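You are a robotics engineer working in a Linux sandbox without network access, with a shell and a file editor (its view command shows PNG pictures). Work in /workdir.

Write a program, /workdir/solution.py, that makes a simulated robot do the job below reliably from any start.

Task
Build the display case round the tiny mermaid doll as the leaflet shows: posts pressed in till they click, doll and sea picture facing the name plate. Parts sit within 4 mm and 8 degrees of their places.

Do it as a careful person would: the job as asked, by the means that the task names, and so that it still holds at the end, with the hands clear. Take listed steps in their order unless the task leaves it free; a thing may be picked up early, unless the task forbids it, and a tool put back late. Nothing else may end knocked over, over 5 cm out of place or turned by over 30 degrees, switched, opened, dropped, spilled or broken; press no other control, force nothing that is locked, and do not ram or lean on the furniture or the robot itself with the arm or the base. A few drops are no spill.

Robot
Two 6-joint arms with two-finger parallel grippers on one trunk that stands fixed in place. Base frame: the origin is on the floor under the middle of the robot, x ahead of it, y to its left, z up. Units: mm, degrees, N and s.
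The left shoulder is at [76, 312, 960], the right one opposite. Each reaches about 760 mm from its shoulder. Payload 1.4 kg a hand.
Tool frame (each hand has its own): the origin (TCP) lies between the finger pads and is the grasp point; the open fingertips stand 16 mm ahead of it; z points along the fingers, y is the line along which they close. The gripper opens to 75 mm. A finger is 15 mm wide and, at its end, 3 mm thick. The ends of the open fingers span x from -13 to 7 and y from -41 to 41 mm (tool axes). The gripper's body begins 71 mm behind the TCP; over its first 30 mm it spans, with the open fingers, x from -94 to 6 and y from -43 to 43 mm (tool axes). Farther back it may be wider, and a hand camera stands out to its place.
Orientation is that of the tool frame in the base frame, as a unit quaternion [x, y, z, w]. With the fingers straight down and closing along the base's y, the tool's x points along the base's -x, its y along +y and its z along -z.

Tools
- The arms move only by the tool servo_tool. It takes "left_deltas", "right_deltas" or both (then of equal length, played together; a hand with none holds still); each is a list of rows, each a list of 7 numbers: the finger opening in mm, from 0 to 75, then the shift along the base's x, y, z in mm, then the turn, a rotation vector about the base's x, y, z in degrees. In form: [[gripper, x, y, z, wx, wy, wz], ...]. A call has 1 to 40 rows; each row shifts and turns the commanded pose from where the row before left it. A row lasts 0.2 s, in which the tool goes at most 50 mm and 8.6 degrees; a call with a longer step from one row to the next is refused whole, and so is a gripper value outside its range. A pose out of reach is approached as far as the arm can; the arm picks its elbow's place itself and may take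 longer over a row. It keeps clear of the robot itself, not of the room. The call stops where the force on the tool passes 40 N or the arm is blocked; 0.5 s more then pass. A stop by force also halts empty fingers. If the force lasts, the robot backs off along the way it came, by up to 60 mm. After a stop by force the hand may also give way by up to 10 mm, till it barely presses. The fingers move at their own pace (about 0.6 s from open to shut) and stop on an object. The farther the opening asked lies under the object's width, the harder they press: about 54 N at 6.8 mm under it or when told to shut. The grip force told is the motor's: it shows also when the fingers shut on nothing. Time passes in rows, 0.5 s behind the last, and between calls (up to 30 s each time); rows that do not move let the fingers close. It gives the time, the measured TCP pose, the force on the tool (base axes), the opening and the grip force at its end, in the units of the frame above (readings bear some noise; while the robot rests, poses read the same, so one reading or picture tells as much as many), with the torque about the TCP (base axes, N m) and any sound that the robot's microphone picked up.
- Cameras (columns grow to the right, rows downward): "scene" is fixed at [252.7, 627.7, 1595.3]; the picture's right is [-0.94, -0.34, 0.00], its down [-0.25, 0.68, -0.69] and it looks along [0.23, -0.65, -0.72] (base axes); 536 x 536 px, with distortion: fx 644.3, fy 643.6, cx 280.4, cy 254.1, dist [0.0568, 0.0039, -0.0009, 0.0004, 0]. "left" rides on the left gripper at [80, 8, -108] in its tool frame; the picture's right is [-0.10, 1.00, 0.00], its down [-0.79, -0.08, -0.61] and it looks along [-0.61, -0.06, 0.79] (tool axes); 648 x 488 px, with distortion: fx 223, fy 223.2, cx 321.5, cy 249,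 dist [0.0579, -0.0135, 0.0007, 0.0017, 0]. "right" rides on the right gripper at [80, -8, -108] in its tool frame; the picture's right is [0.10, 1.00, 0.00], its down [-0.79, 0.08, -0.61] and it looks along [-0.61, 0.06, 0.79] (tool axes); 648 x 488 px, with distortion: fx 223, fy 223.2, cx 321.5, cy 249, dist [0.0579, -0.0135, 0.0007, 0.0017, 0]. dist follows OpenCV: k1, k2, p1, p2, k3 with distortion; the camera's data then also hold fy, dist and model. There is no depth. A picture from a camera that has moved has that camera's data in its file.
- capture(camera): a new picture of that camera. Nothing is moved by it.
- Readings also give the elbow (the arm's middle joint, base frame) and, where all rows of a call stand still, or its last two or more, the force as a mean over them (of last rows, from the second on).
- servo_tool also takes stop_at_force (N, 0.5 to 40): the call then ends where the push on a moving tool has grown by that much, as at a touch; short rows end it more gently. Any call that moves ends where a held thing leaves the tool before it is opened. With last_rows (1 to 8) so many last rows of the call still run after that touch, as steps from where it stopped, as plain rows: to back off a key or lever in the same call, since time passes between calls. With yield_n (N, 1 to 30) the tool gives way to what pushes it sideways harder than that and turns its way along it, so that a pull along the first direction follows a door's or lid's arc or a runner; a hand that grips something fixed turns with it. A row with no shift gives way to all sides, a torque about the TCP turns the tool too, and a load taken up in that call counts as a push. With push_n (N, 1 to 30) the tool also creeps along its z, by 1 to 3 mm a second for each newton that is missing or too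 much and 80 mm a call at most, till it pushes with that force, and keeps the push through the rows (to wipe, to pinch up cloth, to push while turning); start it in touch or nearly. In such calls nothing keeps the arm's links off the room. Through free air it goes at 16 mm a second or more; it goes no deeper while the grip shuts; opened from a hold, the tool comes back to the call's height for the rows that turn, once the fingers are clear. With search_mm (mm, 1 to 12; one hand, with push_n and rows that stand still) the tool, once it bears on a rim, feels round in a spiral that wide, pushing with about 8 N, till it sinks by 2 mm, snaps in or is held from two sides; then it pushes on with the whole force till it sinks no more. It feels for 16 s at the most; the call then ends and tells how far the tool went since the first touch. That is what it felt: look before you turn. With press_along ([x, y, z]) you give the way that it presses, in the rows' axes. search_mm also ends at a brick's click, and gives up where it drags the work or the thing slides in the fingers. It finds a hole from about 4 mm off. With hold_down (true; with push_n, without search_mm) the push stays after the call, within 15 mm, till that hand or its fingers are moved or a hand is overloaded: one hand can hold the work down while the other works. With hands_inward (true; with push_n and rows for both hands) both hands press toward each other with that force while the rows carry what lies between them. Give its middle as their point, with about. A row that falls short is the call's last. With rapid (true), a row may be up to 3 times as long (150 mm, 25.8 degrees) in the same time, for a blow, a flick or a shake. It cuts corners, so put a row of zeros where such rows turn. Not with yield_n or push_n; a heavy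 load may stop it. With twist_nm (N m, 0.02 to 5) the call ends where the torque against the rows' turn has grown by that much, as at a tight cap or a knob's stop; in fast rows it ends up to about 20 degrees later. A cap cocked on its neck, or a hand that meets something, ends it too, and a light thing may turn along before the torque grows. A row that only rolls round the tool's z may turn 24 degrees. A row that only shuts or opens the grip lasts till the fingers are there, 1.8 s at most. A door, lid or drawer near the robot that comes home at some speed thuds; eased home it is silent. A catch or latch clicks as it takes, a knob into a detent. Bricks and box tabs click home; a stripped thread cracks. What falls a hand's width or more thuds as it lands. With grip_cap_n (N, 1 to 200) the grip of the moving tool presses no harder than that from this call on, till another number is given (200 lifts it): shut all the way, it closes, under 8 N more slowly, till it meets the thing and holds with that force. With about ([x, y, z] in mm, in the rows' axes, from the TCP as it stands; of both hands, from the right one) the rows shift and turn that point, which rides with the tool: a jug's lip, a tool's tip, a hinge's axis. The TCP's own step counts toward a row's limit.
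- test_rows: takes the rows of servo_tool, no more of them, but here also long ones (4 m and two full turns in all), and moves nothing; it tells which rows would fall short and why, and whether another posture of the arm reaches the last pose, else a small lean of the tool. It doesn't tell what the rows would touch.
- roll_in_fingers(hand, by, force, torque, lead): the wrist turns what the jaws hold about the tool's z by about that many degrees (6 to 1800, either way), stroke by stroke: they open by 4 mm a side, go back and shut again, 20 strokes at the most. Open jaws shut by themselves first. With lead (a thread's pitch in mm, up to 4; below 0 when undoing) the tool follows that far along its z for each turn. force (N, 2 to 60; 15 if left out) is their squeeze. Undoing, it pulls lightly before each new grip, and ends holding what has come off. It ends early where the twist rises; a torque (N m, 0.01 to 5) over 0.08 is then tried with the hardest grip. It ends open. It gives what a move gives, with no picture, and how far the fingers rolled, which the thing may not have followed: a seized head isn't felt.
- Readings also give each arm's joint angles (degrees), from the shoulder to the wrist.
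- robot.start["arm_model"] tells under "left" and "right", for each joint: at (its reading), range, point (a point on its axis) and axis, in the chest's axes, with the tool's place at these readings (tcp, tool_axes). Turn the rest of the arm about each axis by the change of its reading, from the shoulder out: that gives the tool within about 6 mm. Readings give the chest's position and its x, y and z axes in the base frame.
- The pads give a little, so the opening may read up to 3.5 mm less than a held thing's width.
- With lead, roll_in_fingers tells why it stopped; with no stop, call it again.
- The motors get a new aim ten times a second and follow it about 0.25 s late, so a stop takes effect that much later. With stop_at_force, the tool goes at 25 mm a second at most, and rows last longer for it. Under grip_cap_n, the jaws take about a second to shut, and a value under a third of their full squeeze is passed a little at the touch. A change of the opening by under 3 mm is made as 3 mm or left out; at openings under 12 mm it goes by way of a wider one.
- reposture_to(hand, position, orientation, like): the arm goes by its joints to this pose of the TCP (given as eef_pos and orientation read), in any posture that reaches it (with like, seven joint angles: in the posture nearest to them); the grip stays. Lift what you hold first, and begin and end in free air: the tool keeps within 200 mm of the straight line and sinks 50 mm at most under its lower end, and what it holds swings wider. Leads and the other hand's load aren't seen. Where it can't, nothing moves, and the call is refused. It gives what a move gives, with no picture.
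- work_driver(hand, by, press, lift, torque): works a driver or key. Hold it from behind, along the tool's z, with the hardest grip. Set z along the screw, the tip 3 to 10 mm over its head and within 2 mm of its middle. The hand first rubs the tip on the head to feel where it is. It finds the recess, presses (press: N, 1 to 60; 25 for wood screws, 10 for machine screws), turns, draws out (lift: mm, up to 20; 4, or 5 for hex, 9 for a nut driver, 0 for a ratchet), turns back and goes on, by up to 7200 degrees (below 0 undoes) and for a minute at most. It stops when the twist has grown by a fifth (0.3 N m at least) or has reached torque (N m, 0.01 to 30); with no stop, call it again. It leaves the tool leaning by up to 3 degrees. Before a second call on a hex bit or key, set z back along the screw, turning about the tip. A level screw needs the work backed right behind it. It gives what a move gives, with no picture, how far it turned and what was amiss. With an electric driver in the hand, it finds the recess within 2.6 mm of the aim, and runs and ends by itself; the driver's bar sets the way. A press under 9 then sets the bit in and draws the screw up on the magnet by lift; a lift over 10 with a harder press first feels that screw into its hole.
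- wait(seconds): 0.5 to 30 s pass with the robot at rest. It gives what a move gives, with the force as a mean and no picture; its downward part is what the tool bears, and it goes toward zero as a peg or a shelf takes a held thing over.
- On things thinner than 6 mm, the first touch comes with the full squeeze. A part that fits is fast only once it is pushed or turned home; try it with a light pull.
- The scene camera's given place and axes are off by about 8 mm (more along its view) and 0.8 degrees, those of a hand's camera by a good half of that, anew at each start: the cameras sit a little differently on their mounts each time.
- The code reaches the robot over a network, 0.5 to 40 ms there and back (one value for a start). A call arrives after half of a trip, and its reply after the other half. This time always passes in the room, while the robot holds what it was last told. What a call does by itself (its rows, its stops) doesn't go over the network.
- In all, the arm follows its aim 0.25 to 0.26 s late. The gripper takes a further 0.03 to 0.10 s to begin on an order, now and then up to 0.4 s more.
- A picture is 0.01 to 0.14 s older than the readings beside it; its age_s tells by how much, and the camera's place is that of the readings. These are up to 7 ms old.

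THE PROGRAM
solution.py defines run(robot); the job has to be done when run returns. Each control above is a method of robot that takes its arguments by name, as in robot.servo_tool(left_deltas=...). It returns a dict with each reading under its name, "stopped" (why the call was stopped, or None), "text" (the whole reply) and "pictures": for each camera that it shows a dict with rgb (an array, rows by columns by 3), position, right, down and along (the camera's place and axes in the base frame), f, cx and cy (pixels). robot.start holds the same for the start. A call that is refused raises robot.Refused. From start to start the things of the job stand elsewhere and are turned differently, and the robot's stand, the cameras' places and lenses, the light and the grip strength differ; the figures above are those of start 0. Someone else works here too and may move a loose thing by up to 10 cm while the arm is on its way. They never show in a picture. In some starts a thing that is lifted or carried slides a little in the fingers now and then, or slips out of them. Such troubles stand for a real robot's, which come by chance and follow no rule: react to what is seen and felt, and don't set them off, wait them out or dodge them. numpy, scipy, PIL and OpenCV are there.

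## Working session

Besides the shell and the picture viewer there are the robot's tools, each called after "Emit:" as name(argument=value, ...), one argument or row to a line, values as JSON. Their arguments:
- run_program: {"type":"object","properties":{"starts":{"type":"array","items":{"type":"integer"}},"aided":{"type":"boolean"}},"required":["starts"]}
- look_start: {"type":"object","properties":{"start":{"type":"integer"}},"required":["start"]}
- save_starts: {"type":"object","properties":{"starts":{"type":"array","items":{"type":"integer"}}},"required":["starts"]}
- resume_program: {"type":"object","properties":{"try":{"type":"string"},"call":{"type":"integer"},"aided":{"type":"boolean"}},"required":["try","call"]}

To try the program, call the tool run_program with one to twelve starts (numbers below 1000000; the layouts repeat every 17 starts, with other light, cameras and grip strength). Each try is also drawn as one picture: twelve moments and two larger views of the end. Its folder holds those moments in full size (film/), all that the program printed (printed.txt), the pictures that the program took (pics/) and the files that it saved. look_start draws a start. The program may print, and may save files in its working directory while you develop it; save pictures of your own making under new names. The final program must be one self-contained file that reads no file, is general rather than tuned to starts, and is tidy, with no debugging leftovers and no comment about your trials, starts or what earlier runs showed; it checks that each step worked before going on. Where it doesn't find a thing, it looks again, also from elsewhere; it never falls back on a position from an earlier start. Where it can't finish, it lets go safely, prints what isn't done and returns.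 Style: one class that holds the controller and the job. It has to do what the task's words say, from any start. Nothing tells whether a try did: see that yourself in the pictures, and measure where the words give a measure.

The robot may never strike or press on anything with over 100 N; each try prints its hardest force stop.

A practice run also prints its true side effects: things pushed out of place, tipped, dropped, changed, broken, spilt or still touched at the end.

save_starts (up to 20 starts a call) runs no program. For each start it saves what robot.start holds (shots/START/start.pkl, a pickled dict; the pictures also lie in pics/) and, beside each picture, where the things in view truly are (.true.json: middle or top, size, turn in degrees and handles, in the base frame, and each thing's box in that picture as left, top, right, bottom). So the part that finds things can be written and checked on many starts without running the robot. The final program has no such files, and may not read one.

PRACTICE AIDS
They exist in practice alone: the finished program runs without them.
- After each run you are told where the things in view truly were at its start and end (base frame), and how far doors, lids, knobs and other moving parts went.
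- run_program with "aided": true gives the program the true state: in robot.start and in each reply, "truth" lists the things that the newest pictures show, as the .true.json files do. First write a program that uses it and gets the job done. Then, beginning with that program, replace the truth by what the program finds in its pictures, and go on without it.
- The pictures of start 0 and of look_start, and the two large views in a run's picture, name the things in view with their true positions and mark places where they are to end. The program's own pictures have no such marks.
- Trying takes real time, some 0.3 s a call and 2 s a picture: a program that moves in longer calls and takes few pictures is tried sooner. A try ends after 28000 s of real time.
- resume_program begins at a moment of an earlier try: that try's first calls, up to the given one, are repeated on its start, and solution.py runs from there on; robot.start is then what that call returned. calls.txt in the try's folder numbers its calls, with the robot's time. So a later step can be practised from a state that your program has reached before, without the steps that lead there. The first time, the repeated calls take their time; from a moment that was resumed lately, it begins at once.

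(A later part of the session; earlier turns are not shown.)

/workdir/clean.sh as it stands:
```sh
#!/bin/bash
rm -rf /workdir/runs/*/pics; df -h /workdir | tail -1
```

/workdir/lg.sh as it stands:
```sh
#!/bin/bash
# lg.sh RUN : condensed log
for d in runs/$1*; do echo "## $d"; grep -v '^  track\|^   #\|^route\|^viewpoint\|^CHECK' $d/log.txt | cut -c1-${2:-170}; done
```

```bash
cd /workdir; ./clean.sh; awk '/===== lid/{f=1} f{print; n++} n>60{exit}' runs/019_start0/log.txt | grep -v '^route\|^viewp' | cut -c1-250; echo; ./lg.sh 019_start1 | awk '/===== sea/{f=1} f' | head -30;  ./lg.sh 019_start3 | awk '/===== sea/{f=1} f' | head -40
```

```text
/dev/vda        252G  3.4G   78G   5% /
===== lid 633.1
choose((lid),plinth,[  0.   0. 137.]y0) -> [lid right az30 ln35 x0 z31 rooms [26. 36.] clear 14 worth -4.6] cpu0 
   #580 t=637.5 l n=13 p=[ 363.1  240.1 1010.9] lag=[-4.6 -1.5  2.4 -0.8 -0.4 -0.1] F=[4.9 0.3 1.3] w=75.1
   #581 t=641.9 r n=19 p=[ 610.4 -119.1  815.2] lag=[ 0.3  0.2 -7.2  0.1  0.8  0.6] F=[-11.6  -3.8   0.6] w=43.6
  track l276,r277 plinth:85/- doll:74/- lid:100/87 rack:89/86 post0:84/- post1:49/- post2:59/- post3:64/- pane0:62/- pane1:66/- pane2:92/- backdrop:64/-
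all_in_place(lid) -> True cpu0 
   #584 t=644.4 r n=8 p=[ 611.9 -116.5  764.2] lag=[ -5.1  -0.7 -16.1   0.1   1.1   0.6] F=[0.9 0.7 2.8] w=43.6
  track r278 lid:-/60 rack:-/48 block:-/22
   #586 t=645.5 r n=2 p=[ 611.4 -117.9  761.7] lag=[ -4.3  -2.1 -16.2  -0.    1.4   0.5] F=[0.5 0.6 2.3] w=43.6
   #587 t=646.4 r n=1 p=[ 611.8 -117.9  761.8] lag=[ -4.6  -1.9 -16.2  -0.2   1.4   0.5] F=[-3.4 -0.4  2.3] w=21.8
  track l279,r280 plinth:93/- doll:74/- lid:100/68 rack:89/88 block:-/88 post0:86/- post1:46/- post2:60/- post3:63/- pane0:75/- pane1:70/- pane2:84/- backdrop:84/-
pick() -> True cpu1 astray [ 195.8  -93.8 -137.    -0.1    0.5   -0. ]
   #590 t=650.3 r n=15 p=[ 606.7 -119.   903.4] lag=[ 5.   3.3 15.   1.1 -1.9  0.4] F=[-9.2 -3.  -4. ] w=21.8
  track l281,r282 plinth:84/76 doll:76/- lid:96/84 rack:87/100 post0:86/- post1:54/- post2:58/- post3:67/94 pane0:62/- pane1:64/- pane2:90/- backdrop:64/-
lift() -> True cpu0 astray [188.9 -97.3   3.9  -1.    2.4   0.1]
   #593 t=653.9 r n=13 p=[432.    6.8 932.4] lag=[ 4.2  3.  16.1  1.6 -2.8 -0.6] F=[ 7.4  7.3 -0.1] w=21.8
  track l283,r284 plinth:87/70 doll:66/- lid:73/18 rack:89/90 block:-/81 post0:84/73 post1:40/- post2:50/- post3:62/- pane0:65/- pane1:64/- backdrop:70/-
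all_in_place(plinth) -> True cpu1 
   #596 t=656.0 r n=5 p=[432.8   6.3 910.2] lag=[ 2.8  2.3 -7.4  0.5 -0.2 -0. ] F=[-0.5  0.2  1.3] w=21.8
   #597 t=657.0 r n=2 p=[434.4   6.5 909.2] lag=[ 9.8  7.5  4.4  1.7 -1.7  0.3] F=[-6.6 -5.3 -2.1] w=21.8
   #598 t=658.0 r n=2 p=[436.8   9.3 912.9] lag=[ 9.6  7.3 17.   2.5 -2.8  0.2] F=[-3.9 -3.1 -4. ] w=21.8
   #599 t=658.9 r n=2 p=[437.   9. 913.] lag=[ 6.4  2.1 10.2  1.4 -2.3 -0.2] F=[ 1.8  1.4 -0.9] w=21.8
   #600 t=659.9 r n=2 p=[437.    9.1 913. ] lag=[ 5.8  2.2 10.2  1.8 -2.2 -0.6] F=[ 1.9  3.5 -1.8] w=21.8
  track l285,r286 plinth:83/52 doll:58/- lid:68/21 rack:86/46 block:-/8 post0:88/35 post2:46/- post3:58/- pane0:100/- pane1:50/- backdrop:70/-
   #603 t=661.4 r n=2 p=[433.    8.2 910.7] lag=[-0.5 -2.4  8.7  0.9 -0.5 -0.2] F=[ 4.9  5.9 -1.1] w=21.8
   #604 t=662.3 r n=2 p=[435.    5.9 911.2] lag=[ 7.6  4.9 20.8  2.3 -2.5  0.2] F=[-2.3 -0.4 -5.3] w=21.8
   #605 t=663.2 r n=2 p=[435.7   8.1 913.7] lag=[ 5.7  6.9 20.9  2.4 -2.6  0.6] F=[-0.7 -1.4 -5.1] w=21.8
  track l287,r288 plinth:83/75 doll:57/- lid:77/22 rack:84/92 block:-/82 post0:86/75 post2:48/- post3:60/- pane0:85/- pane1:68/- backdrop:91/-
   #608 t=664.8 r n=2 p=[435.6   7.4 912.3] lag=[ 7.7  6.1 22.6  2.7 -3.   0.3] F=[-0.1  1.1 -4.3] w=21.8
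   #609 t=665.7 r n=2 p=[435.7   7.4 912.5] lag=[ 8.   6.7 23.8  2.8 -3.1  0.3] F=[-1.9 -0.9 -6.3] w=21.8
   #610 t=666.6 r n=2 p=[436.2   8.6 914. ] lag=[ 8.2  6.8 23.7  2.7 -3.2  0.3] F=[ 1.9  2.5 -4.2] w=21.8
  track l289,r290 plinth:86/74 doll:60/- lid:79/30 rack:84/90 block:-/84 post0:85/72 post2:49/- post3:58/- pane0:85/- pane1:59/- backdrop:77/-
   #613 t=668.2 r n=2 p=[432.4   7.1 912.4] lag=[ 7.   2.6 21.7  2.3 -2.3 -0.5] F=[ 0.3 -0.1 -5. ] w=21.8
   #614 t=669.1 r n=2 p=[433.4   5.8 911.9] lag=[ 9.6  3.7  2.2  0.9 -1.2 -0.1] F=[-4.6 -3.3 -2.2] w=21.8
   #615 t=670.0 r n=2 p=[434.4   5.5 912.7] lag=[11.3  5.8  3.8  1.3 -1.5 -0. ] F=[-7.3 -5.3 -2.5] w=21.8
   #616 t=671.0 r n=2 p=[434.7   8.  913.6] lag=[ 9.7  9.2  4.3  1.5 -1.9  0.4] F=[-5.5 -5.  -2.1] w=21.8
   #617 t=671.9 r n=2 p=[437.    7.5 913.6] lag=[10.5  8.4  4.3  1.4 -1.6  0.2] F=[-6.  -4.6 -2.7] w=21.8
   #618 t=672.8 r n=2 p=[436.2   9.2 913.4] lag=[ 9.   9.4  4.9  1.4 -1.7  0.4] F=[-6.8 -7.  -3.2] w=21.8
  track l291,r292 plinth:86/73 doll:59/- lid:92/48 rack:84/84 block:-/82 post0:84/74 post2:50/- post3:61/- pane0:100/- pane1:61/- backdrop:77/-
align([ 0. -0.]) -> None cpu2 astray [-0.7  0.6 10.8 -0.1 -0.7  1.6]
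   #621 t=675.2 r n=7 p=[436.6   8.8 902.6] lag=[  0.2  -1.8 -13.4  -0.5   0.6  -0.7] F=[0.7 1.3 4.6] w=21.8
lower(-2,3,[ 0. -0.]) -> 0.58 cpu0 astray [-0.4  0.4  0.6 -0.  -0.1  0.1]
  track l293,r294 plinth:86/82 doll:56/- lid:95/82 rack:82/88 block:-/81 post0:85/72 post2:45/- post3:61/- pane0:77/- pane1:83/- backdrop:83/-
set_down([ 0. -0.]) -> True cpu0 astray [-1.4  1.3  0.2  0.  -0.2  0.8]
place(g) -> True cpu3 astray [-1.4  1.3  0.2  0.  -0.2  0.8]
   #624 t=677.3 r n=1 p=[435.7  10.2 902.6] lag=[  0.6  -2.5 -14.2  -0.5   0.6  -0.7] F=[ 0.5 -0.6  0. ] w=43.7
   #625 t=679.5 r n=8 p=[435.3  10.7 954.1] lag=[ 0.6  0.2 16.6  1.2 -1.5 -0.3] F=[ 1.1 -1.3 -3.2] w=43.7
  track l295,r296 plinth:85/- doll:58/- lid:76/88 rack:83/92 block:-/80 post0:85/76 post2:43/- post3:60/- pane0:91/- pane1:84/- backdrop:86/-
release() -> False cpu0 astray [ 0.8  1.2 -3.  -1.2 -1.7  0.9]
bring() -> False cpu5 astray [ 0.8  1.2 -3.  -1.2 -1.7  0.9]
choose((lid),plinth,[  0.   0. 137.]y0) -> [lid left az-30 ln25 x0 z31 rooms [33. 30.] clear 29 worth -3.2] cpu0 
   #628 t=684.9 r n=17 p=[ 309.1 -198.5 1013.8] lag=[-1.7 -0.1 -1.6  0.7 -0.9  0.6] F=[3.7 1.3 4. ] w=74.9
   #629 t=688.7 l n=16 p=[434.    9.5 949.4] lag=[ 6.8 -4.4 -3.1 -0.1 -1.   0.6] F=[-7.5  7.3 -2. ] w=43.9
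  track l297,r298 plinth:97/77 doll:-/61 lid:78/88 rack:98/89 block:-/65 post0:-/36 post1:-/67 post2:78/89 post3:-/19 pane2:-/89 backdrop:-/91

===== sea backdrop 502.9
choose((backdrop),plinth,[ 0. 50. 22.]y0) -> None cpu0 
choose((backdrop),plinth,[ 0. 50. 22.]y0) -> None cpu0 
choose((backdrop),plinth,[ 0. 50. 22.]y0) -> None cpu0 
choose((backdrop),plinth,[ 0. 50. 22.]y0) -> None cpu0 
choose((backdrop),plinth,[ 0. 50. 22.]y0) -> None cpu0 
choose((backdrop),plinth,[ 0. 50. 22.]y0) -> None cpu0 
END 516.5 2
===== sea backdrop 433.8
choose((backdrop),plinth,[ 0. 50. 22.]y0) -> None cpu0 
choose((backdrop),plinth,[ 0. 50. 22.]y0) -> None cpu0 
choose((backdrop),plinth,[ 0. 50. 22.]y0) -> [backdrop right az180 ln45 x12 z105 rooms [ 7. 30.] clear 4 worth -22.4] cpu0 
choose((backdrop),plinth,[ 0. 50. 22.]y0) -> [backdrop right az180 ln45 x0 z105 rooms [10. 29.] clear 5 worth -17.1] cpu0 
choose((backdrop),plinth,[ 0. 50. 22.]y0) -> [backdrop right az180 ln40 x12 z105 rooms [12. 27.] clear 10 worth -11.1] cpu0 
choose((backdrop),plinth,[ 0. 50. 22.]y0) -> [backdrop right az180 ln40 x12 z105 rooms [17. 27.] clear 10 worth -10.2] cpu0 
choose((backdrop),plinth,[ 0. 50. 22.]y0) -> [backdrop right az180 ln35 x12 z105 rooms [15. 24.] clear 12 worth -9.2] cpu0 
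choose((pane 0),None,[370.2 117.9 734.8]y-102) -> [pane 0 left az-0 ln30 x0 z83 rooms [31. 42.] clear 16 worth -6.5] cpu0 
search((pic126,pic127),doll,[ 360.5 -169.1  730. ]y84,125) -> ([ 351.5 -174.2  730. ]y110,0.58) cpu1 
try_out(doll,[ 351.5 -174.2  730. ]y110,(pic126,pic127)) -> True cpu0 
search((pic126,pic127),block,[ 459.6 -194.4  730. ]y-98,125) -> ([ 522.9 -303.8  730. ]y99,0.54) cpu1 
try_out(block,[ 522.9 -303.8  730. ]y99,(pic126,pic127)) -> False cpu0 
all_in_place(pane 0) -> True cpu3 
pick() -> False cpu3 astray [-5.8 90.3 -0.1 -0.   0.  -0.1]
slide_rack([436.2 103.7 730. ]y-102) -> False cpu4 
choose((backdrop),plinth,[ 0. 50. 22.]y0) -> None cpu0 
END 466.2 2
```

View /workdir/runs/019_start0/film.png

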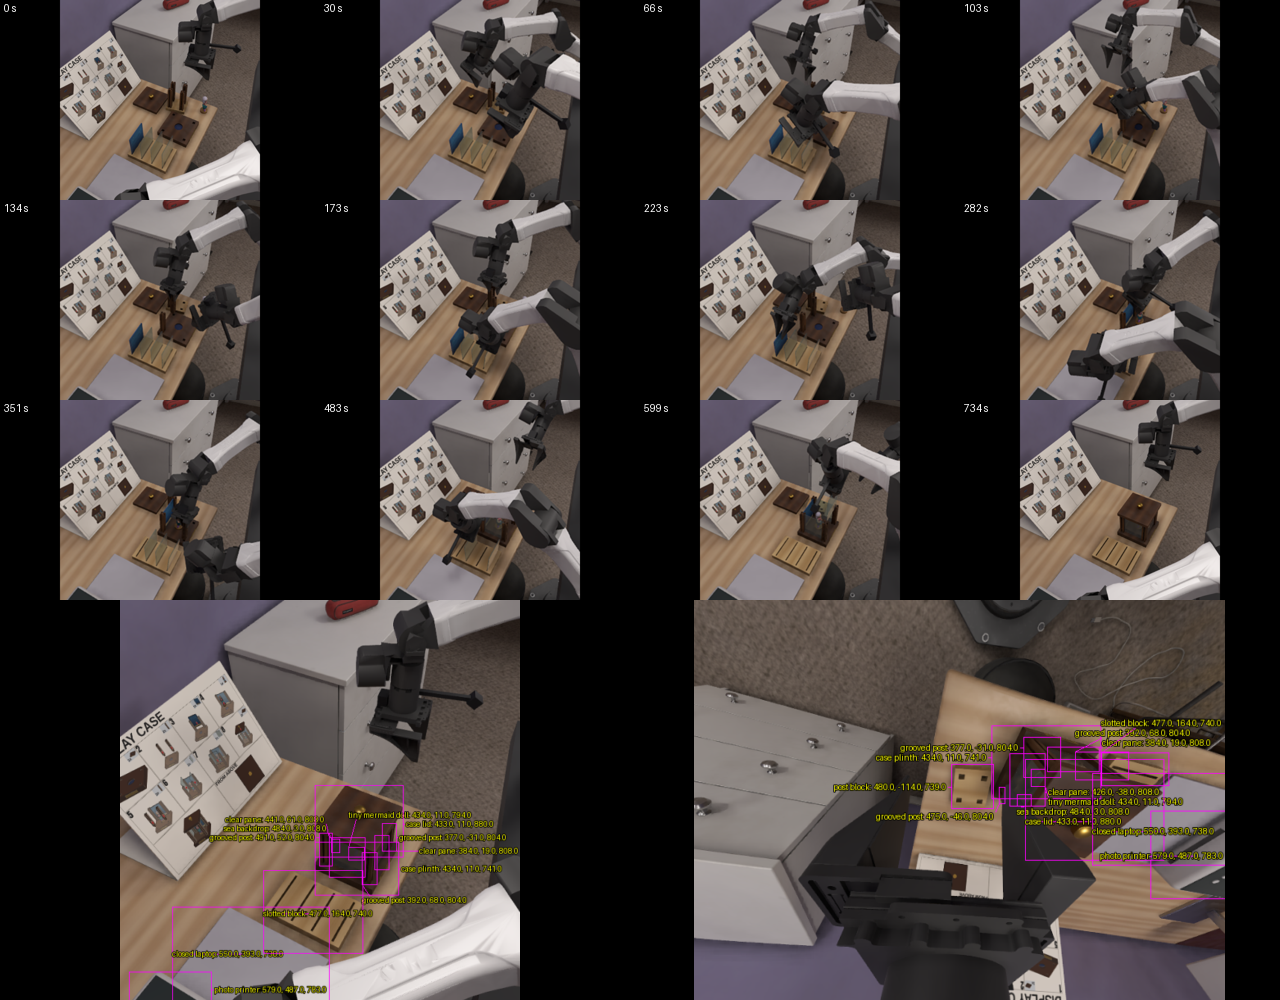

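```bash
cd /workdir && ./lg.sh 019_start1 150 | awk '/===== sea/{exit} {print}' | grep -v "^search\|^close" | head -120
```

```text
## runs/019_start1
try_out(plinth,[445.7 104.1 730. ]y-10,(pic3),8) -> True cpu0 
try_out(doll,[361.7 -41.6 730. ]y-62,(pic7)) -> True cpu0 
try_out(lid,[616.2 -46.3 730. ]y-8,(pic8)) -> True cpu0 
try_out(rack,[518.2 226.5 730. ]y-113,(pic9)) -> True cpu0 
try_out(block,[464.1 -67.  730. ]y-101,(pic10)) -> True cpu0 
===== left back post 54.2
choose((post 0,post 1,post 2,post 3),plinth,[-50.  50.  11.]y0) -> [post 0 left az-0 ln25 x0 z108 rooms [18. 34.] clear 16 worth -4.0] cpu0 
try_out(doll,[360.6 -43.1 730. ]y-79,(pic11,pic12)) -> True cpu0 
try_out(rack,[578.8  99.4 730. ]y-174,(pic11,pic12)) -> False cpu0 
all_in_place(post 0) -> True cpu3 
TRUE MOVE post block [462.0, -59.0, 739.0] -99.0 -> [456.0, -57.0, 739.0] -96.0 0
pick() -> True cpu3 astray [ -28.4 -163.3   -4.5   -0.5   -0.1  -90.8]
lift() -> True cpu1 astray [ -32.3 -163.6   54.3   -1.7    0.8  -90.8]
try_out(block,[ 519.  -106.1  730. ]y-163,(pic18,pic19)) -> False cpu0 
all_in_place(plinth) -> True cpu2 
align([ 0. -0.]) -> None cpu2 astray [ 0.5  0.1 16.5  0.1 -0.2 -0. ]
lower(10.00) -> 10.76 cpu0 astray [ 0.8 -0.9 10.8 -0.2 -0.2 -0.1]
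seat_post([ 0. -0.]) -> False cpu0 astray [-1.1 -0.2  7.3 -0.   0.1 -0.1]
try_out(block,[525.7 -96.5 730. ]y175,(pic26,pic27)) -> False cpu0 
all_in_place(plinth) -> True cpu2 
align([-0. -0.]) -> None cpu2 astray [-0.2  0.8 15.6  0.1  0.   0.1]
lower(10.00) -> 10.55 cpu0 astray [ 1.3 -0.6 10.5 -0.  -0.3 -0. ]
seat_post([-0. -0.]) -> False cpu0 astray [ 0.3 -1.2  7.2  0.1 -0.  -0.2]
try_out(block,[518.2 -85.3 730. ]y174,(pic34,pic35)) -> False cpu0 
all_in_place(plinth) -> True cpu2 
align([-0.08 -0.01]) -> None cpu1 astray [ 0.3  0.4 16.   0.1 -0.1  0.1]
lower(10.00) -> 10.23 cpu0 astray [ 1.1  0.8 10.2  0.1  0.1  0.2]
seat_post([-0.08 -0.01]) -> False cpu0 astray [-1.   0.3  7.6  0.3  0.3  0. ]
try_out(block,[524.  -85.2 730. ]y168,(pic38,pic39)) -> False cpu0 
all_in_place(plinth) -> True cpu2 
align([ 0.39 -0.41]) -> None cpu1 astray [ 1.   0.2 16.5  0.1 -0.2  0.1]
lower(10.00) -> 10.92 cpu0 astray [ 2.1 -0.1 10.9  0.1 -0.1  0.1]
seat_post([ 0.39 -0.41]) -> False cpu0 astray [-2.5 -0.2  7.4  0.4  0.5 -0.2]
try_out(block,[526.  -97.6 730. ]y175,(pic42,pic43)) -> False cpu0 
all_in_place(plinth) -> True cpu2 
align([-0.72  0.88]) -> None cpu1 astray [-0.6  0.8 17.1  0.1 -0.  -0. ]
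lower(10.00) -> 10.15 cpu0 astray [-1.3  0.8 10.1  0.1 -0.1  0. ]
seat_post([-0.72  0.88]) -> False cpu0 astray [-2.   1.1  7.4  0.2  0.2  0. ]
try_out(block,[523.3 -84.2 730. ]y168,(pic46,pic47)) -> False cpu0 
all_in_place(plinth) -> True cpu2 
align([-1.06  0.44]) -> None cpu1 astray [-1.   0.5 14.5  0.1 -0.1 -0.2]
lower(10.00) -> 9.18 cpu0 astray [ 0.4 -0.5  9.2  0.1 -0.3 -0.1]
seat_post([-1.06  0.44]) -> False cpu0 astray [-0.1 -0.4  7.6  0.1 -0.2 -0.1]
try_out(block,[522.7 -83.7 730. ]y168,(pic50,pic51)) -> False cpu0 
all_in_place(plinth) -> True cpu2 
align([0.31 0.87]) -> None cpu2 astray [ 0.1  1.7 15.5  0.1  0.2  0. ]
lower(10.00) -> 10.92 cpu0 astray [ 2.3  2.3 10.9 -0.  -0.3  0.2]
seat_post([0.31 0.87]) -> False cpu0 astray [1.  3.  7.5 0.1 0.  0.1]
try_out(block,[522.6 -85.2 730. ]y167,(pic58,pic59)) -> False cpu0 
all_in_place(plinth) -> True cpu2 
align([0.18 1.03]) -> None cpu1 astray [-0.3  1.7 16.3  0.   0.1  0.2]
lower(10.00) -> 10.58 cpu0 astray [ 0.7  1.9 10.6  0.  -0.4  0.1]
seat_post([0.18 1.03]) -> False cpu0 astray [-0.2  1.8  7.6 -0.   0.   0.1]
place(g) -> False cpu28 astray [-1.4  2.1 18.6  0.1  0.5  0.1]
try_out(rack,[514.8 218.5 730. ]y-113,(pic62,pic63)) -> True cpu0 
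all_in_place(block) -> True cpu2 
align([-0.  0.]) -> None cpu3 astray [ 0.6 -0.8 18.7  0.1  0.3 -0.2]
lower(-2,3,[-0.  0.]) -> 6.98 cpu0 astray [ 1.6  1.1  7.   0.7 -0.1 -0.2]
set_down([-0.  0.]) -> False cpu1 astray [ 5.2  2.8  5.6  0.4  0.  -1.6]
try_out(doll,[360.2 -44.2 730. ]y-70,(pic74,pic75)) -> True cpu0 
all_in_place(block) -> True cpu1 
align([-0. -0.]) -> None cpu3 astray [-0.2 -3.8 18.5 -1.   0.7 -0.2]
lower(-2,3,[-0. -0.]) -> 8.28 cpu0 astray [ 1.8  0.8  8.3  0.5 -0.2 -0.3]
set_down([-0. -0.]) -> False cpu0 astray [ 0.8 -0.9  6.9  0.3  0.  -0.5]
all_in_place(block) -> True cpu0 
align([-0.15 -0.28]) -> None cpu2 astray [ 0.4 -2.9 17.8 -0.3  0.4 -0.1]
lower(-2,3,[-0.15 -0.28]) -> 7.13 cpu0 astray [ 1.5  0.1  7.1  0.2  0.1 -0.1]
set_down([-0.15 -0.28]) -> False cpu0 astray [ 0.6 -0.9  6.8  0.1  0.4 -0.1]
all_in_place(block) -> True cpu0 
align([-0.3  -0.15]) -> None cpu2 astray [ 1.4 -1.7 18.2 -0.2  0.3 -0.2]
lower(-2,3,[-0.3  -0.15]) -> 7.99 cpu0 astray [ 1.7  0.5  8.   0.4  0.  -0.2]
set_down([-0.3  -0.15]) -> False cpu0 astray [ 0.9 -1.1  7.6  0.2  0.3 -0.3]
all_in_place(block) -> True cpu0 
align([-0.28 -0.61]) -> None cpu2 astray [ 1.1 -1.6 19.1  0.   0.1 -0. ]
lower(-2,3,[-0.28 -0.61]) -> 8.62 cpu0 astray [ 2.1  2.   8.6  0.4 -0.2  0.1]
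set_down([-0.28 -0.61]) -> False cpu0 astray [2.3 0.6 8.4 0.3 0.  0.1]
all_in_place(block) -> True cpu0 
align([ 0.51 -1.19]) -> None cpu2 astray [ 1.7 -0.1 19.4 -0.2 -0.1  0. ]
lower(-2,3,[ 0.51 -1.19]) -> 8.58 cpu0 astray [ 3.   3.5  8.6  0.5 -0.2  0. ]
set_down([ 0.51 -1.19]) -> False cpu0 astray [ 3.   2.9  8.4  0.4 -0.2  0. ]
all_in_place(block) -> True cpu0 
align([-1.03  0.35]) -> None cpu2 astray [ 0.6 -2.4 18.6 -0.3  0.1 -0. ]
lower(-2,3,[-1.03  0.35]) -> 1.42 cpu0 astray [ 1.4  0.4  1.4  0.2 -0.1 -0.2]
set_down([-1.03  0.35]) -> True cpu0 astray [ 1.4 -0.4  1.8  0.2 -0.  -0.2]
place(g) -> True cpu25 astray [ 1.4 -0.4  1.8  0.2 -0.  -0.2]
release() -> True cpu0 astray [ 0.4 -0.2 -0.  -0.2  0.9  0.1]
bring() -> False cpu58 astray [ -35.4 -164.    -4.5    0.1    0.8  -87.2]
choose((post 0,post 1,post 2,post 3),plinth,[-50.  50.  11.]y0) -> [post 0 left az-0 ln30 x0 z108 rooms [22. 37.] clear 16 worth -4.1] cpu0 
all_in_place(post 0) -> True cpu1 
pick() -> True cpu1 astray [ -36.8 -164.1   -4.5    0.5    0.4  -85.7]
lift() -> True cpu0 astray [ -36.1 -165.9   89.6    0.     0.9  -86.1]
all_in_place(plinth) -> True cpu1 
align([0. 0.]) -> None cpu3 astray [-3.8  1.2 14.4  0.3  0.6 -0.1]
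lower(10.00) -> 11.81 cpu0 astray [ 2.1 -1.1 11.8  0.1 -0.2 -0.2]
TEXT heard: snap 
seat_post([0. 0.]) -> True cpu0 astray [ 3.9 -1.3  1.3  0.1 -0.3  0.2]
place(g) -> True cpu4 astray [ 3.9 -1.3  1.3  0.1 -0.3  0.2]
release() -> True cpu1 astray [ 0.3  0.3  0.   0.1 -0.   0.7]
bring() -> True cpu7 astray [ 0.3  0.3  0.   0.1 -0.   0.7]
===== right back post 459.2
choose((post 1,post 2,post 3),plinth,[50. 50. 11.]y0) -> [post 2 right az90 ln30 x0 z108 rooms [44. 24.] clear 29 worth -4.1] cpu0 
try_out(doll,[364.7 -54.5 730. ]y-78,(pic167,pic168)) -> True cpu0 
try_out(rack,[510.3 218.1 730. ]y-112,(pic167,pic168)) -> True cpu0 
all_in_place(post 2) -> True cpu4 
pick() -> True cpu5 astray [ -33.7 -108.4   -4.5    0.1    0.3  -85.9]
lift() -> True cpu1 astray [ -34.1 -110.2  150.5    0.     0.2  -85.8]
all_in_place(plinth) -> True cpu1 
align([0. 0.]) -> None cpu1 astray [ 0.3 -0.2 16.1 -0.1 -0.3  0. ]
lower(10.00) -> 13.01 cpu0 astray [ 1.7  1.8 13.   0.2 -0.4  0.2]
TEXT heard: snap 
seat_post([0. 0.]) -> True cpu0 astray [-1.   1.7  1.9  0.3 -0.   0. ]
place(g) -> True cpu2 astray [-1.   1.7  1.9  0.3 -0.   0. ]
release() -> True cpu1 astray [ 0.1  0.1  0.  -0.3  0.  -0.8]
bring() -> True cpu9 astray [ 0.1  0.1  0.  -0.3  0.  -0.8]
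```

```bash
cd /workdir && head -100 runs/019_start1/log.txt | grep -v '^route\|^viewp' | cut -c1-330
```

```text
   #4 t=2.4 r n=6 p=[ 328.7 -168.2 1046.4] lag=[ 0.3 -6.3 -3.5 -0.8 -0.3 -0.1] F=[3.1 3.2 4.6] w=74.9
search((pic3),plinth) -> ([445.7 104.1 730. ]y-10,0.61) cpu1 
  track r3 plinth:-/87
try_out(plinth,[445.7 104.1 730. ]y-10,(pic3),8) -> True cpu0 
   #6 t=5.4 l n=9 p=[ 329.4  378.7 1043.4] lag=[-5.3 -4.1 -1.1 -1.1  0.6 -0.2] F=[3.8 3.  3.5] w=74.9
  track l4 plinth:27/-
search((pic4),plinth,[435.9  82.1 730. ]y-9,90) -> ([406.2  68.1 730. ]y-6,0.89) cpu0 
  track l4 plinth:95/-
   #8 t=9.0 r n=12 p=[ 332.1   45.8 1040.8] lag=[ 1.  -1.  -4.9 -1.   0.1 -0.7] F=[-3.8 -6.7 -4.7] w=74.9
  track r5 plinth:-/89
   #10 t=12.9 l n=16 p=[ 333.   198.1 1040.2] lag=[-0.5 -8.8 -7.8 -0.2  1.  -1.5] F=[0.9 4.  3.5] w=74.6
  track l6 plinth:89/-
search((pic3,pic4,pic5,pic6),doll) -> ([360.8 -46.9 730. ]y-80,0.65) cpu5 
   #12 t=25.1 r n=30 p=[ 294.6 -142.5  914.3] lag=[ 0.9 -0.8  2.5  0.8 -0.8  0.6] F=[3.4 3.3 2.1] w=74.9
close_look(doll) -> right cpu0 
  track r7 plinth:-/66
search((pic7),doll,[360.8 -46.9 730. ]y-80,35) -> ([361.7 -41.6 730. ]y-62,0.56) cpu0 
  track r7 doll:-/85
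try_out(doll,[361.7 -41.6 730. ]y-62,(pic7)) -> True cpu0 
search((pic3,pic4,pic5,pic6,pic7),lid) -> ([617.5 -46.7 730. ]y-7,0.73) cpu1 
   #14 t=31.5 r n=18 p=[508.  -46.  910.8] lag=[ 0.2  2.8 -6.3 -0.9  0.7 -0.3] F=[-11.3  -7.   -3.4] w=74.9
close_look(lid) -> right cpu0 
  track r8 plinth:-/86 doll:-/61
search((pic3,pic4,pic5,pic6,pic7,pic8),lid,[617.5 -46.7 730. ]y-7,35) -> ([616.2 -46.3 730. ]y-8,0.74) cpu2 
  track r8 lid:-/87
try_out(lid,[616.2 -46.3 730. ]y-8,(pic8)) -> True cpu0 
search((pic3,pic4,pic5,pic6,pic7,pic8),rack) -> ([517.4 225.9 730. ]y-111,0.76) cpu4 
   #16 t=39.5 l n=7 p=[438.2 239.8 928. ] lag=[ 1.6 -0.3 -6.4 -0.6  0.5 -0.6] F=[ 1.3 -0.9  2.6] w=74.9
close_look(rack) -> left cpu0 
  track l9 plinth:45/- doll:20/- lid:62/-
search((pic9),plinth,[439.2  75.2 730. ]y-101,90) -> ([445.7  74.  730. ]y-100,0.90) cpu1 
search((pic3,pic4,pic5,pic6,pic7,pic8,pic9),rack,[517.4 225.9 730. ]y-111,35) -> ([518.2 226.5 730. ]y-113,0.76) cpu4 
  track l9 rack:79/- pane0:68/- pane1:62/- pane2:68/- backdrop:77/- OFF rack[ 6. -0.  0.]y-0t0 pane 0[6. 0. 0.]y-0t0 pane 1[ 7. -0.  0.]y-0t0 pane 2[ 7. -0.  0.]y-0t0 backdrop[7. 0. 0.]y-0t0
try_out(rack,[518.2 226.5 730. ]y-113,(pic9)) -> True cpu0 
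search((pic3,pic4,pic5,pic6,pic7,pic8,pic9),block) -> ([463.6 -66.3 730. ]y-101,0.64) cpu5 
   #18 t=54.2 r n=18 p=[ 409.5 -106.7  870.9] lag=[ 1.  -0.9  5.7  1.5 -0.9 -0.4] F=[ 4.8  3.  -1.1] w=74.9
close_look(block) -> right cpu1 
  track r10 plinth:-/66 doll:-/77 lid:-/67 rack:-/55 pane0:-/20 backdrop:-/68 OFF rack[ 6. -0.  0.]y-0t0 pane 0[6. 0. 0.]y-0t0
search((pic3,pic4,pic5,pic6,pic7,pic8,pic9,pic10),block,[463.6 -66.3 730. ]y-101,35) -> ([464.1 -67.  730. ]y-101,0.66) cpu5 
  track r10 block:-/80 post0:-/82 post1:-/78 post2:-/84 post3:-/77 OFF rack[ 6. -0.  0.]y-0t0 pane 0[6. 0. 0.]y-0t0
try_out(block,[464.1 -67.  730. ]y-101,(pic10)) -> True cpu0 
CHECKPOINT left_back_post call 19
===== left back post 54.2
choose((post 0,post 1,post 2,post 3),plinth,[-50.  50.  11.]y0) -> [post 0 left az-0 ln25 x0 z108 rooms [18. 34.] clear 16 worth -4.0] cpu0 
   #20 t=66.6 r n=25 p=[ 609.5 -117.   888.3] lag=[-0.3  0.3 -4.2  0.8  0.6  0.4] F=[-13.7   0.8  -1.9] w=74.9
   #21 t=70.4 l n=16 p=[440.4 -39.8 909.3] lag=[-3.  -4.  -6.3 -0.3  0.9 -0.8] F=[-11.4   8.6  -3.7] w=34.3
  track l11,r12 plinth:80/68 doll:22/- lid:54/99 rack:-/58 block:53/86 post0:30/- post1:25/77 post2:50/92 post3:21/93 pane0:-/30 pane1:-/28 pane2:-/24 backdrop:-/77 OFF rack[ 6. -0.  0.]y-0t0 pane 0[6. 0. 0.]y-0t0 pane 1[ 7. -0.  0.]y-0t0 pane 2[7. 0. 0.]y-0t0
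search((pic11,pic12),doll,[359.5 -43.1 730. ]y-70,125) -> ([360.6 -43.1 730. ]y-79,0.59) cpu1 
  track l11,r12 doll:79/- OFF rack[ 6. -0.  0.]y-0t0 pane 0[6. 0. 0.]y-0t0 pane 1[ 7. -0.  0.]y-0t0 pane 2[ 7. -0.  0.]y-0t0
try_out(doll,[360.6 -43.1 730. ]y-79,(pic11,pic12)) -> True cpu0 
search((pic11,pic12),rack,[514.6 225.4 730. ]y-112,125) -> ([578.8  99.4 730. ]y-174,0.57) cpu1 
  track l11,r12 rack:-/17 pane0:-/55 pane1:-/2 pane2:-/17 backdrop:-/34 OFF rack[  73. -123.    0.]y-62t0 pane 0[ 44. -48.   0.]y-62t0 pane 1[ 49. -93.   0.]y-62t0 pane 2[  55. -137.    0.]y-62t0 backdrop[  19. -164.    0.]y-62t0
try_out(rack,[578.8  99.4 730. ]y-174,(pic11,pic12)) -> False cpu0 
all_in_place(post 0) -> True cpu3 
   #24 t=75.3 l n=9 p=[440.3 -41.4 849.2] lag=[ -4.8  -2.3 -12.9   0.1   1.3  -0.6] F=[ 0.6 -0.2  3.7] w=34.3
  track l13 plinth:52/- doll:69/- lid:58/- block:47/- post0:53/- post1:15/- post3:3/- OFF rack[ 6. -0.  0.]y-0t0
   #26 t=76.5 l n=2 p=[439.5 -41.4 842.2] lag=[ 1.4 -2.1 -6.5 -0.6  0.6  0.4] F=[-7.8  5.3  0.7] w=34.3
   #27 t=77.7 l n=2 p=[439.  -40.9 842.7] lag=[ 2.1 -2.1 12.1 -1.2 -0.3  0.4] F=[-3.3  1.6 -1.7] w=34.3
   #28 t=78.6 l n=1 p=[441.2 -41.4 843.3] lag=[ 0.4 -1.7 11.7 -0.9 -0.   0.3] F=[ 0.  -0.7  0.4] w=16.8
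TRUE MOVE post block [462.0, -59.0, 739.0] -99.0 -> [456.0, -57.0, 739.0] -96.0 0
  track l14,r15 plinth:57/83 doll:69/- lid:49/100 rack:-/51 block:35/13 post0:91/- post1:21/3 post2:-/21 post3:12/42 pane0:-/26 pane1:-/15 pane2:-/18 backdrop:-/50 OFF rack[ 6. -0.  0.]y-0t0 block[ 6. -4. -0.]y-3t0 post 0[ 7. -2. -2.]y-1t1 post 1[ 4. -5. -1.]y-3t3 pane 0[6. 0. 0.]y-0t0 pane 1[ 7. -1.  0.]y-0t0 pane 2[ 7. -0.  0.
pick() -> True cpu3 astray [ -28.4 -163.3   -4.5   -0.5   -0.1  -90.8]
   #31 t=81.7 l n=10 p=[437.8 -43.1 903. ] lag=[-1.3 -1.7 10.1 -0.5 -0.2 -0.1] F=[-4.5  4.1 -3.3] w=16.8
  track l16,r17 plinth:77/81 doll:76/- lid:53/99 rack:-/51 block:21/3 post0:98/25 post1:66/8 post2:95/11 post3:13/52 pane0:-/24 pane1:-/14 pane2:-/23 backdrop:-/61 OFF rack[ 6. -0.  0.]y-0t0 block[ 7. -5. -0.]y-4t0 post 0[ 7. -3. -2.]y-1t1 post 1[ 8. -6. -1.]y-4t0 post 2[ 5. -3. -1.]y-4t0 post 3[ 5. -7. -1.]y-5t0 pane 0[6. 0. 0.
lift() -> True cpu1 astray [ -32.3 -163.6   54.3   -1.7    0.8  -90.8]
   #34 t=86.8 l n=19 p=[496.6 114.5 889.9] lag=[ 4.4  0.8  9.6 -0.2 -1.9  1.1] F=[ 8.8 -3.3  0.1] w=16.8
  track l18,r19 plinth:25/86 lid:48/100 rack:88/53 block:10/6 post0:97/25 post1:42/8 post2:5/31 post3:25/51 pane0:86/19 pane1:50/10 pane2:50/27 backdrop:51/41 OFF rack[ 6. -0.  0.]y-0t0 block[ 6. -5. -0.]y-3t0 post 0[11.  0. -3.]y0t0 post 1[ 8. -6. -1.]y-3t0 post 2[ 5. -4. -1.]y-3t0 post 3[ 5. -7. -1.]y-4t0 pane 0[6. 0. 0.]y-0t0
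search((pic18,pic19),block,[462.5 -72.5 730. ]y-101,125) -> ([ 519.  -106.1  730. ]y-163,0.63) cpu1 
  track l18,r19 block:17/12 post1:25/17 post2:25/30 post3:32/39 OFF rack[ 6. -0.  0.]y-0t0 block[ 64. -37.  -0.]y-65t0 post 0[11.  0. -3.]y0t0 post 1[ 68. -32.  -1.]y24t0 post 2[ 8.  7. -1.]y24t0 post 3[ 27. -46.  -1.]y24t0 pane 0[6. 0. 0.]y-0t0 pane 1[ 7. -0.  0.]y-0t0 pane 2[7. 0. 0.]y-0t0
try_out(block,[ 519.  -106.1  730. ]y-163,(pic18,pic19)) -> False cpu0 
all_in_place(plinth) -> True cpu2 
   #37 t=90.6 l n=6 p=[497.3 109.8 864.6] lag=[ -1.1   3.1 -11.3   1.    0.5   0. ] F=[ 1.3 -0.2  3.4] w=16.8
   #38 t=91.5 l n=2 p=[497.  111.9 862. ] lag=[  0.8   4.  -10.1   1.1   0.3  -0.1] F=[ 0.1 -1.4  2.1] w=16.8
   #39 t=92.5 l n=2 p=[498.  112.6 863. ] lag=[ 8.9  0.1 11.5 -0.1 -2.5 -0.2] F=[ 0.3 -0.2 -2.5] w=16.8
   #40 t=93.4 l n=2 p=[496.8 110.  862.9] lag=[ 7.4 -4.  11.5 -1.1 -2.1 -0.7] F=[-0.9  1.1 -2. ] w=16.8
   #41 t=94.4 l n=2 p=[497.6 111.8 862.9] lag=[ 8.8 -0.9 11.9 -0.4 -2.3 -0.2] F=[ 0.7  0.6 -2. ] w=16.8
  track l20,r21 plinth:25/87 lid:46/100 rack:88/51 block:7/7 post0:95/14 post1:43/6 post2:4/37 post3:27/43 pane0:68/20 pane1:60/6 pane2:56/30 backdrop:44/38 OFF rack[ 7. -0.  0.]y-0t0 block[ 6. -6. -0.]y-3t0 post 0[10. -1. -4.]y0t1 post 1[ 8. -7. -1.]y-3t0 post 2[ 5. -4. -1.]y-3t0 post 3[ 5. -7. -1.]y-4t0 pane 0[6. 0. 0.]y0t0 pa
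   #44 t=96.1 l n=2 p=[498.  109.8 863.6] lag=[ 7.1 -4.8 11.5 -1.  -2.  -0.9] F=[-3.8  1.2 -2.4] w=16.8
   #45 t=97.0 l n=2 p=[498.5 111.3 863.5] lag=[ 7.6 -2.7 10.9 -1.  -1.9 -0.5] F=[-0.1  1.3 -1.8] w=16.8
  track l22,r23 plinth:23/88 lid:43/99 rack:88/52 block:11/2 post0:96/24 post1:46/4 post2:1/40 post3:20/64 pane0:52/20 pane1:59/8 pane2:58/26 backdrop:48/41 OFF rack[ 6. -0.  0.]y-0t0 block[ 6. -7. -0.]y-2t0 post 0[11. -1. -4.]y0t1 post 1[ 7. -7. -1.]y-3t0 post 2[ 5. -6. -1.]y-1t0 post 3[ 6. -8. -1.]y-4t0 pane 0[ 6. -0.  0.]y0t0
```

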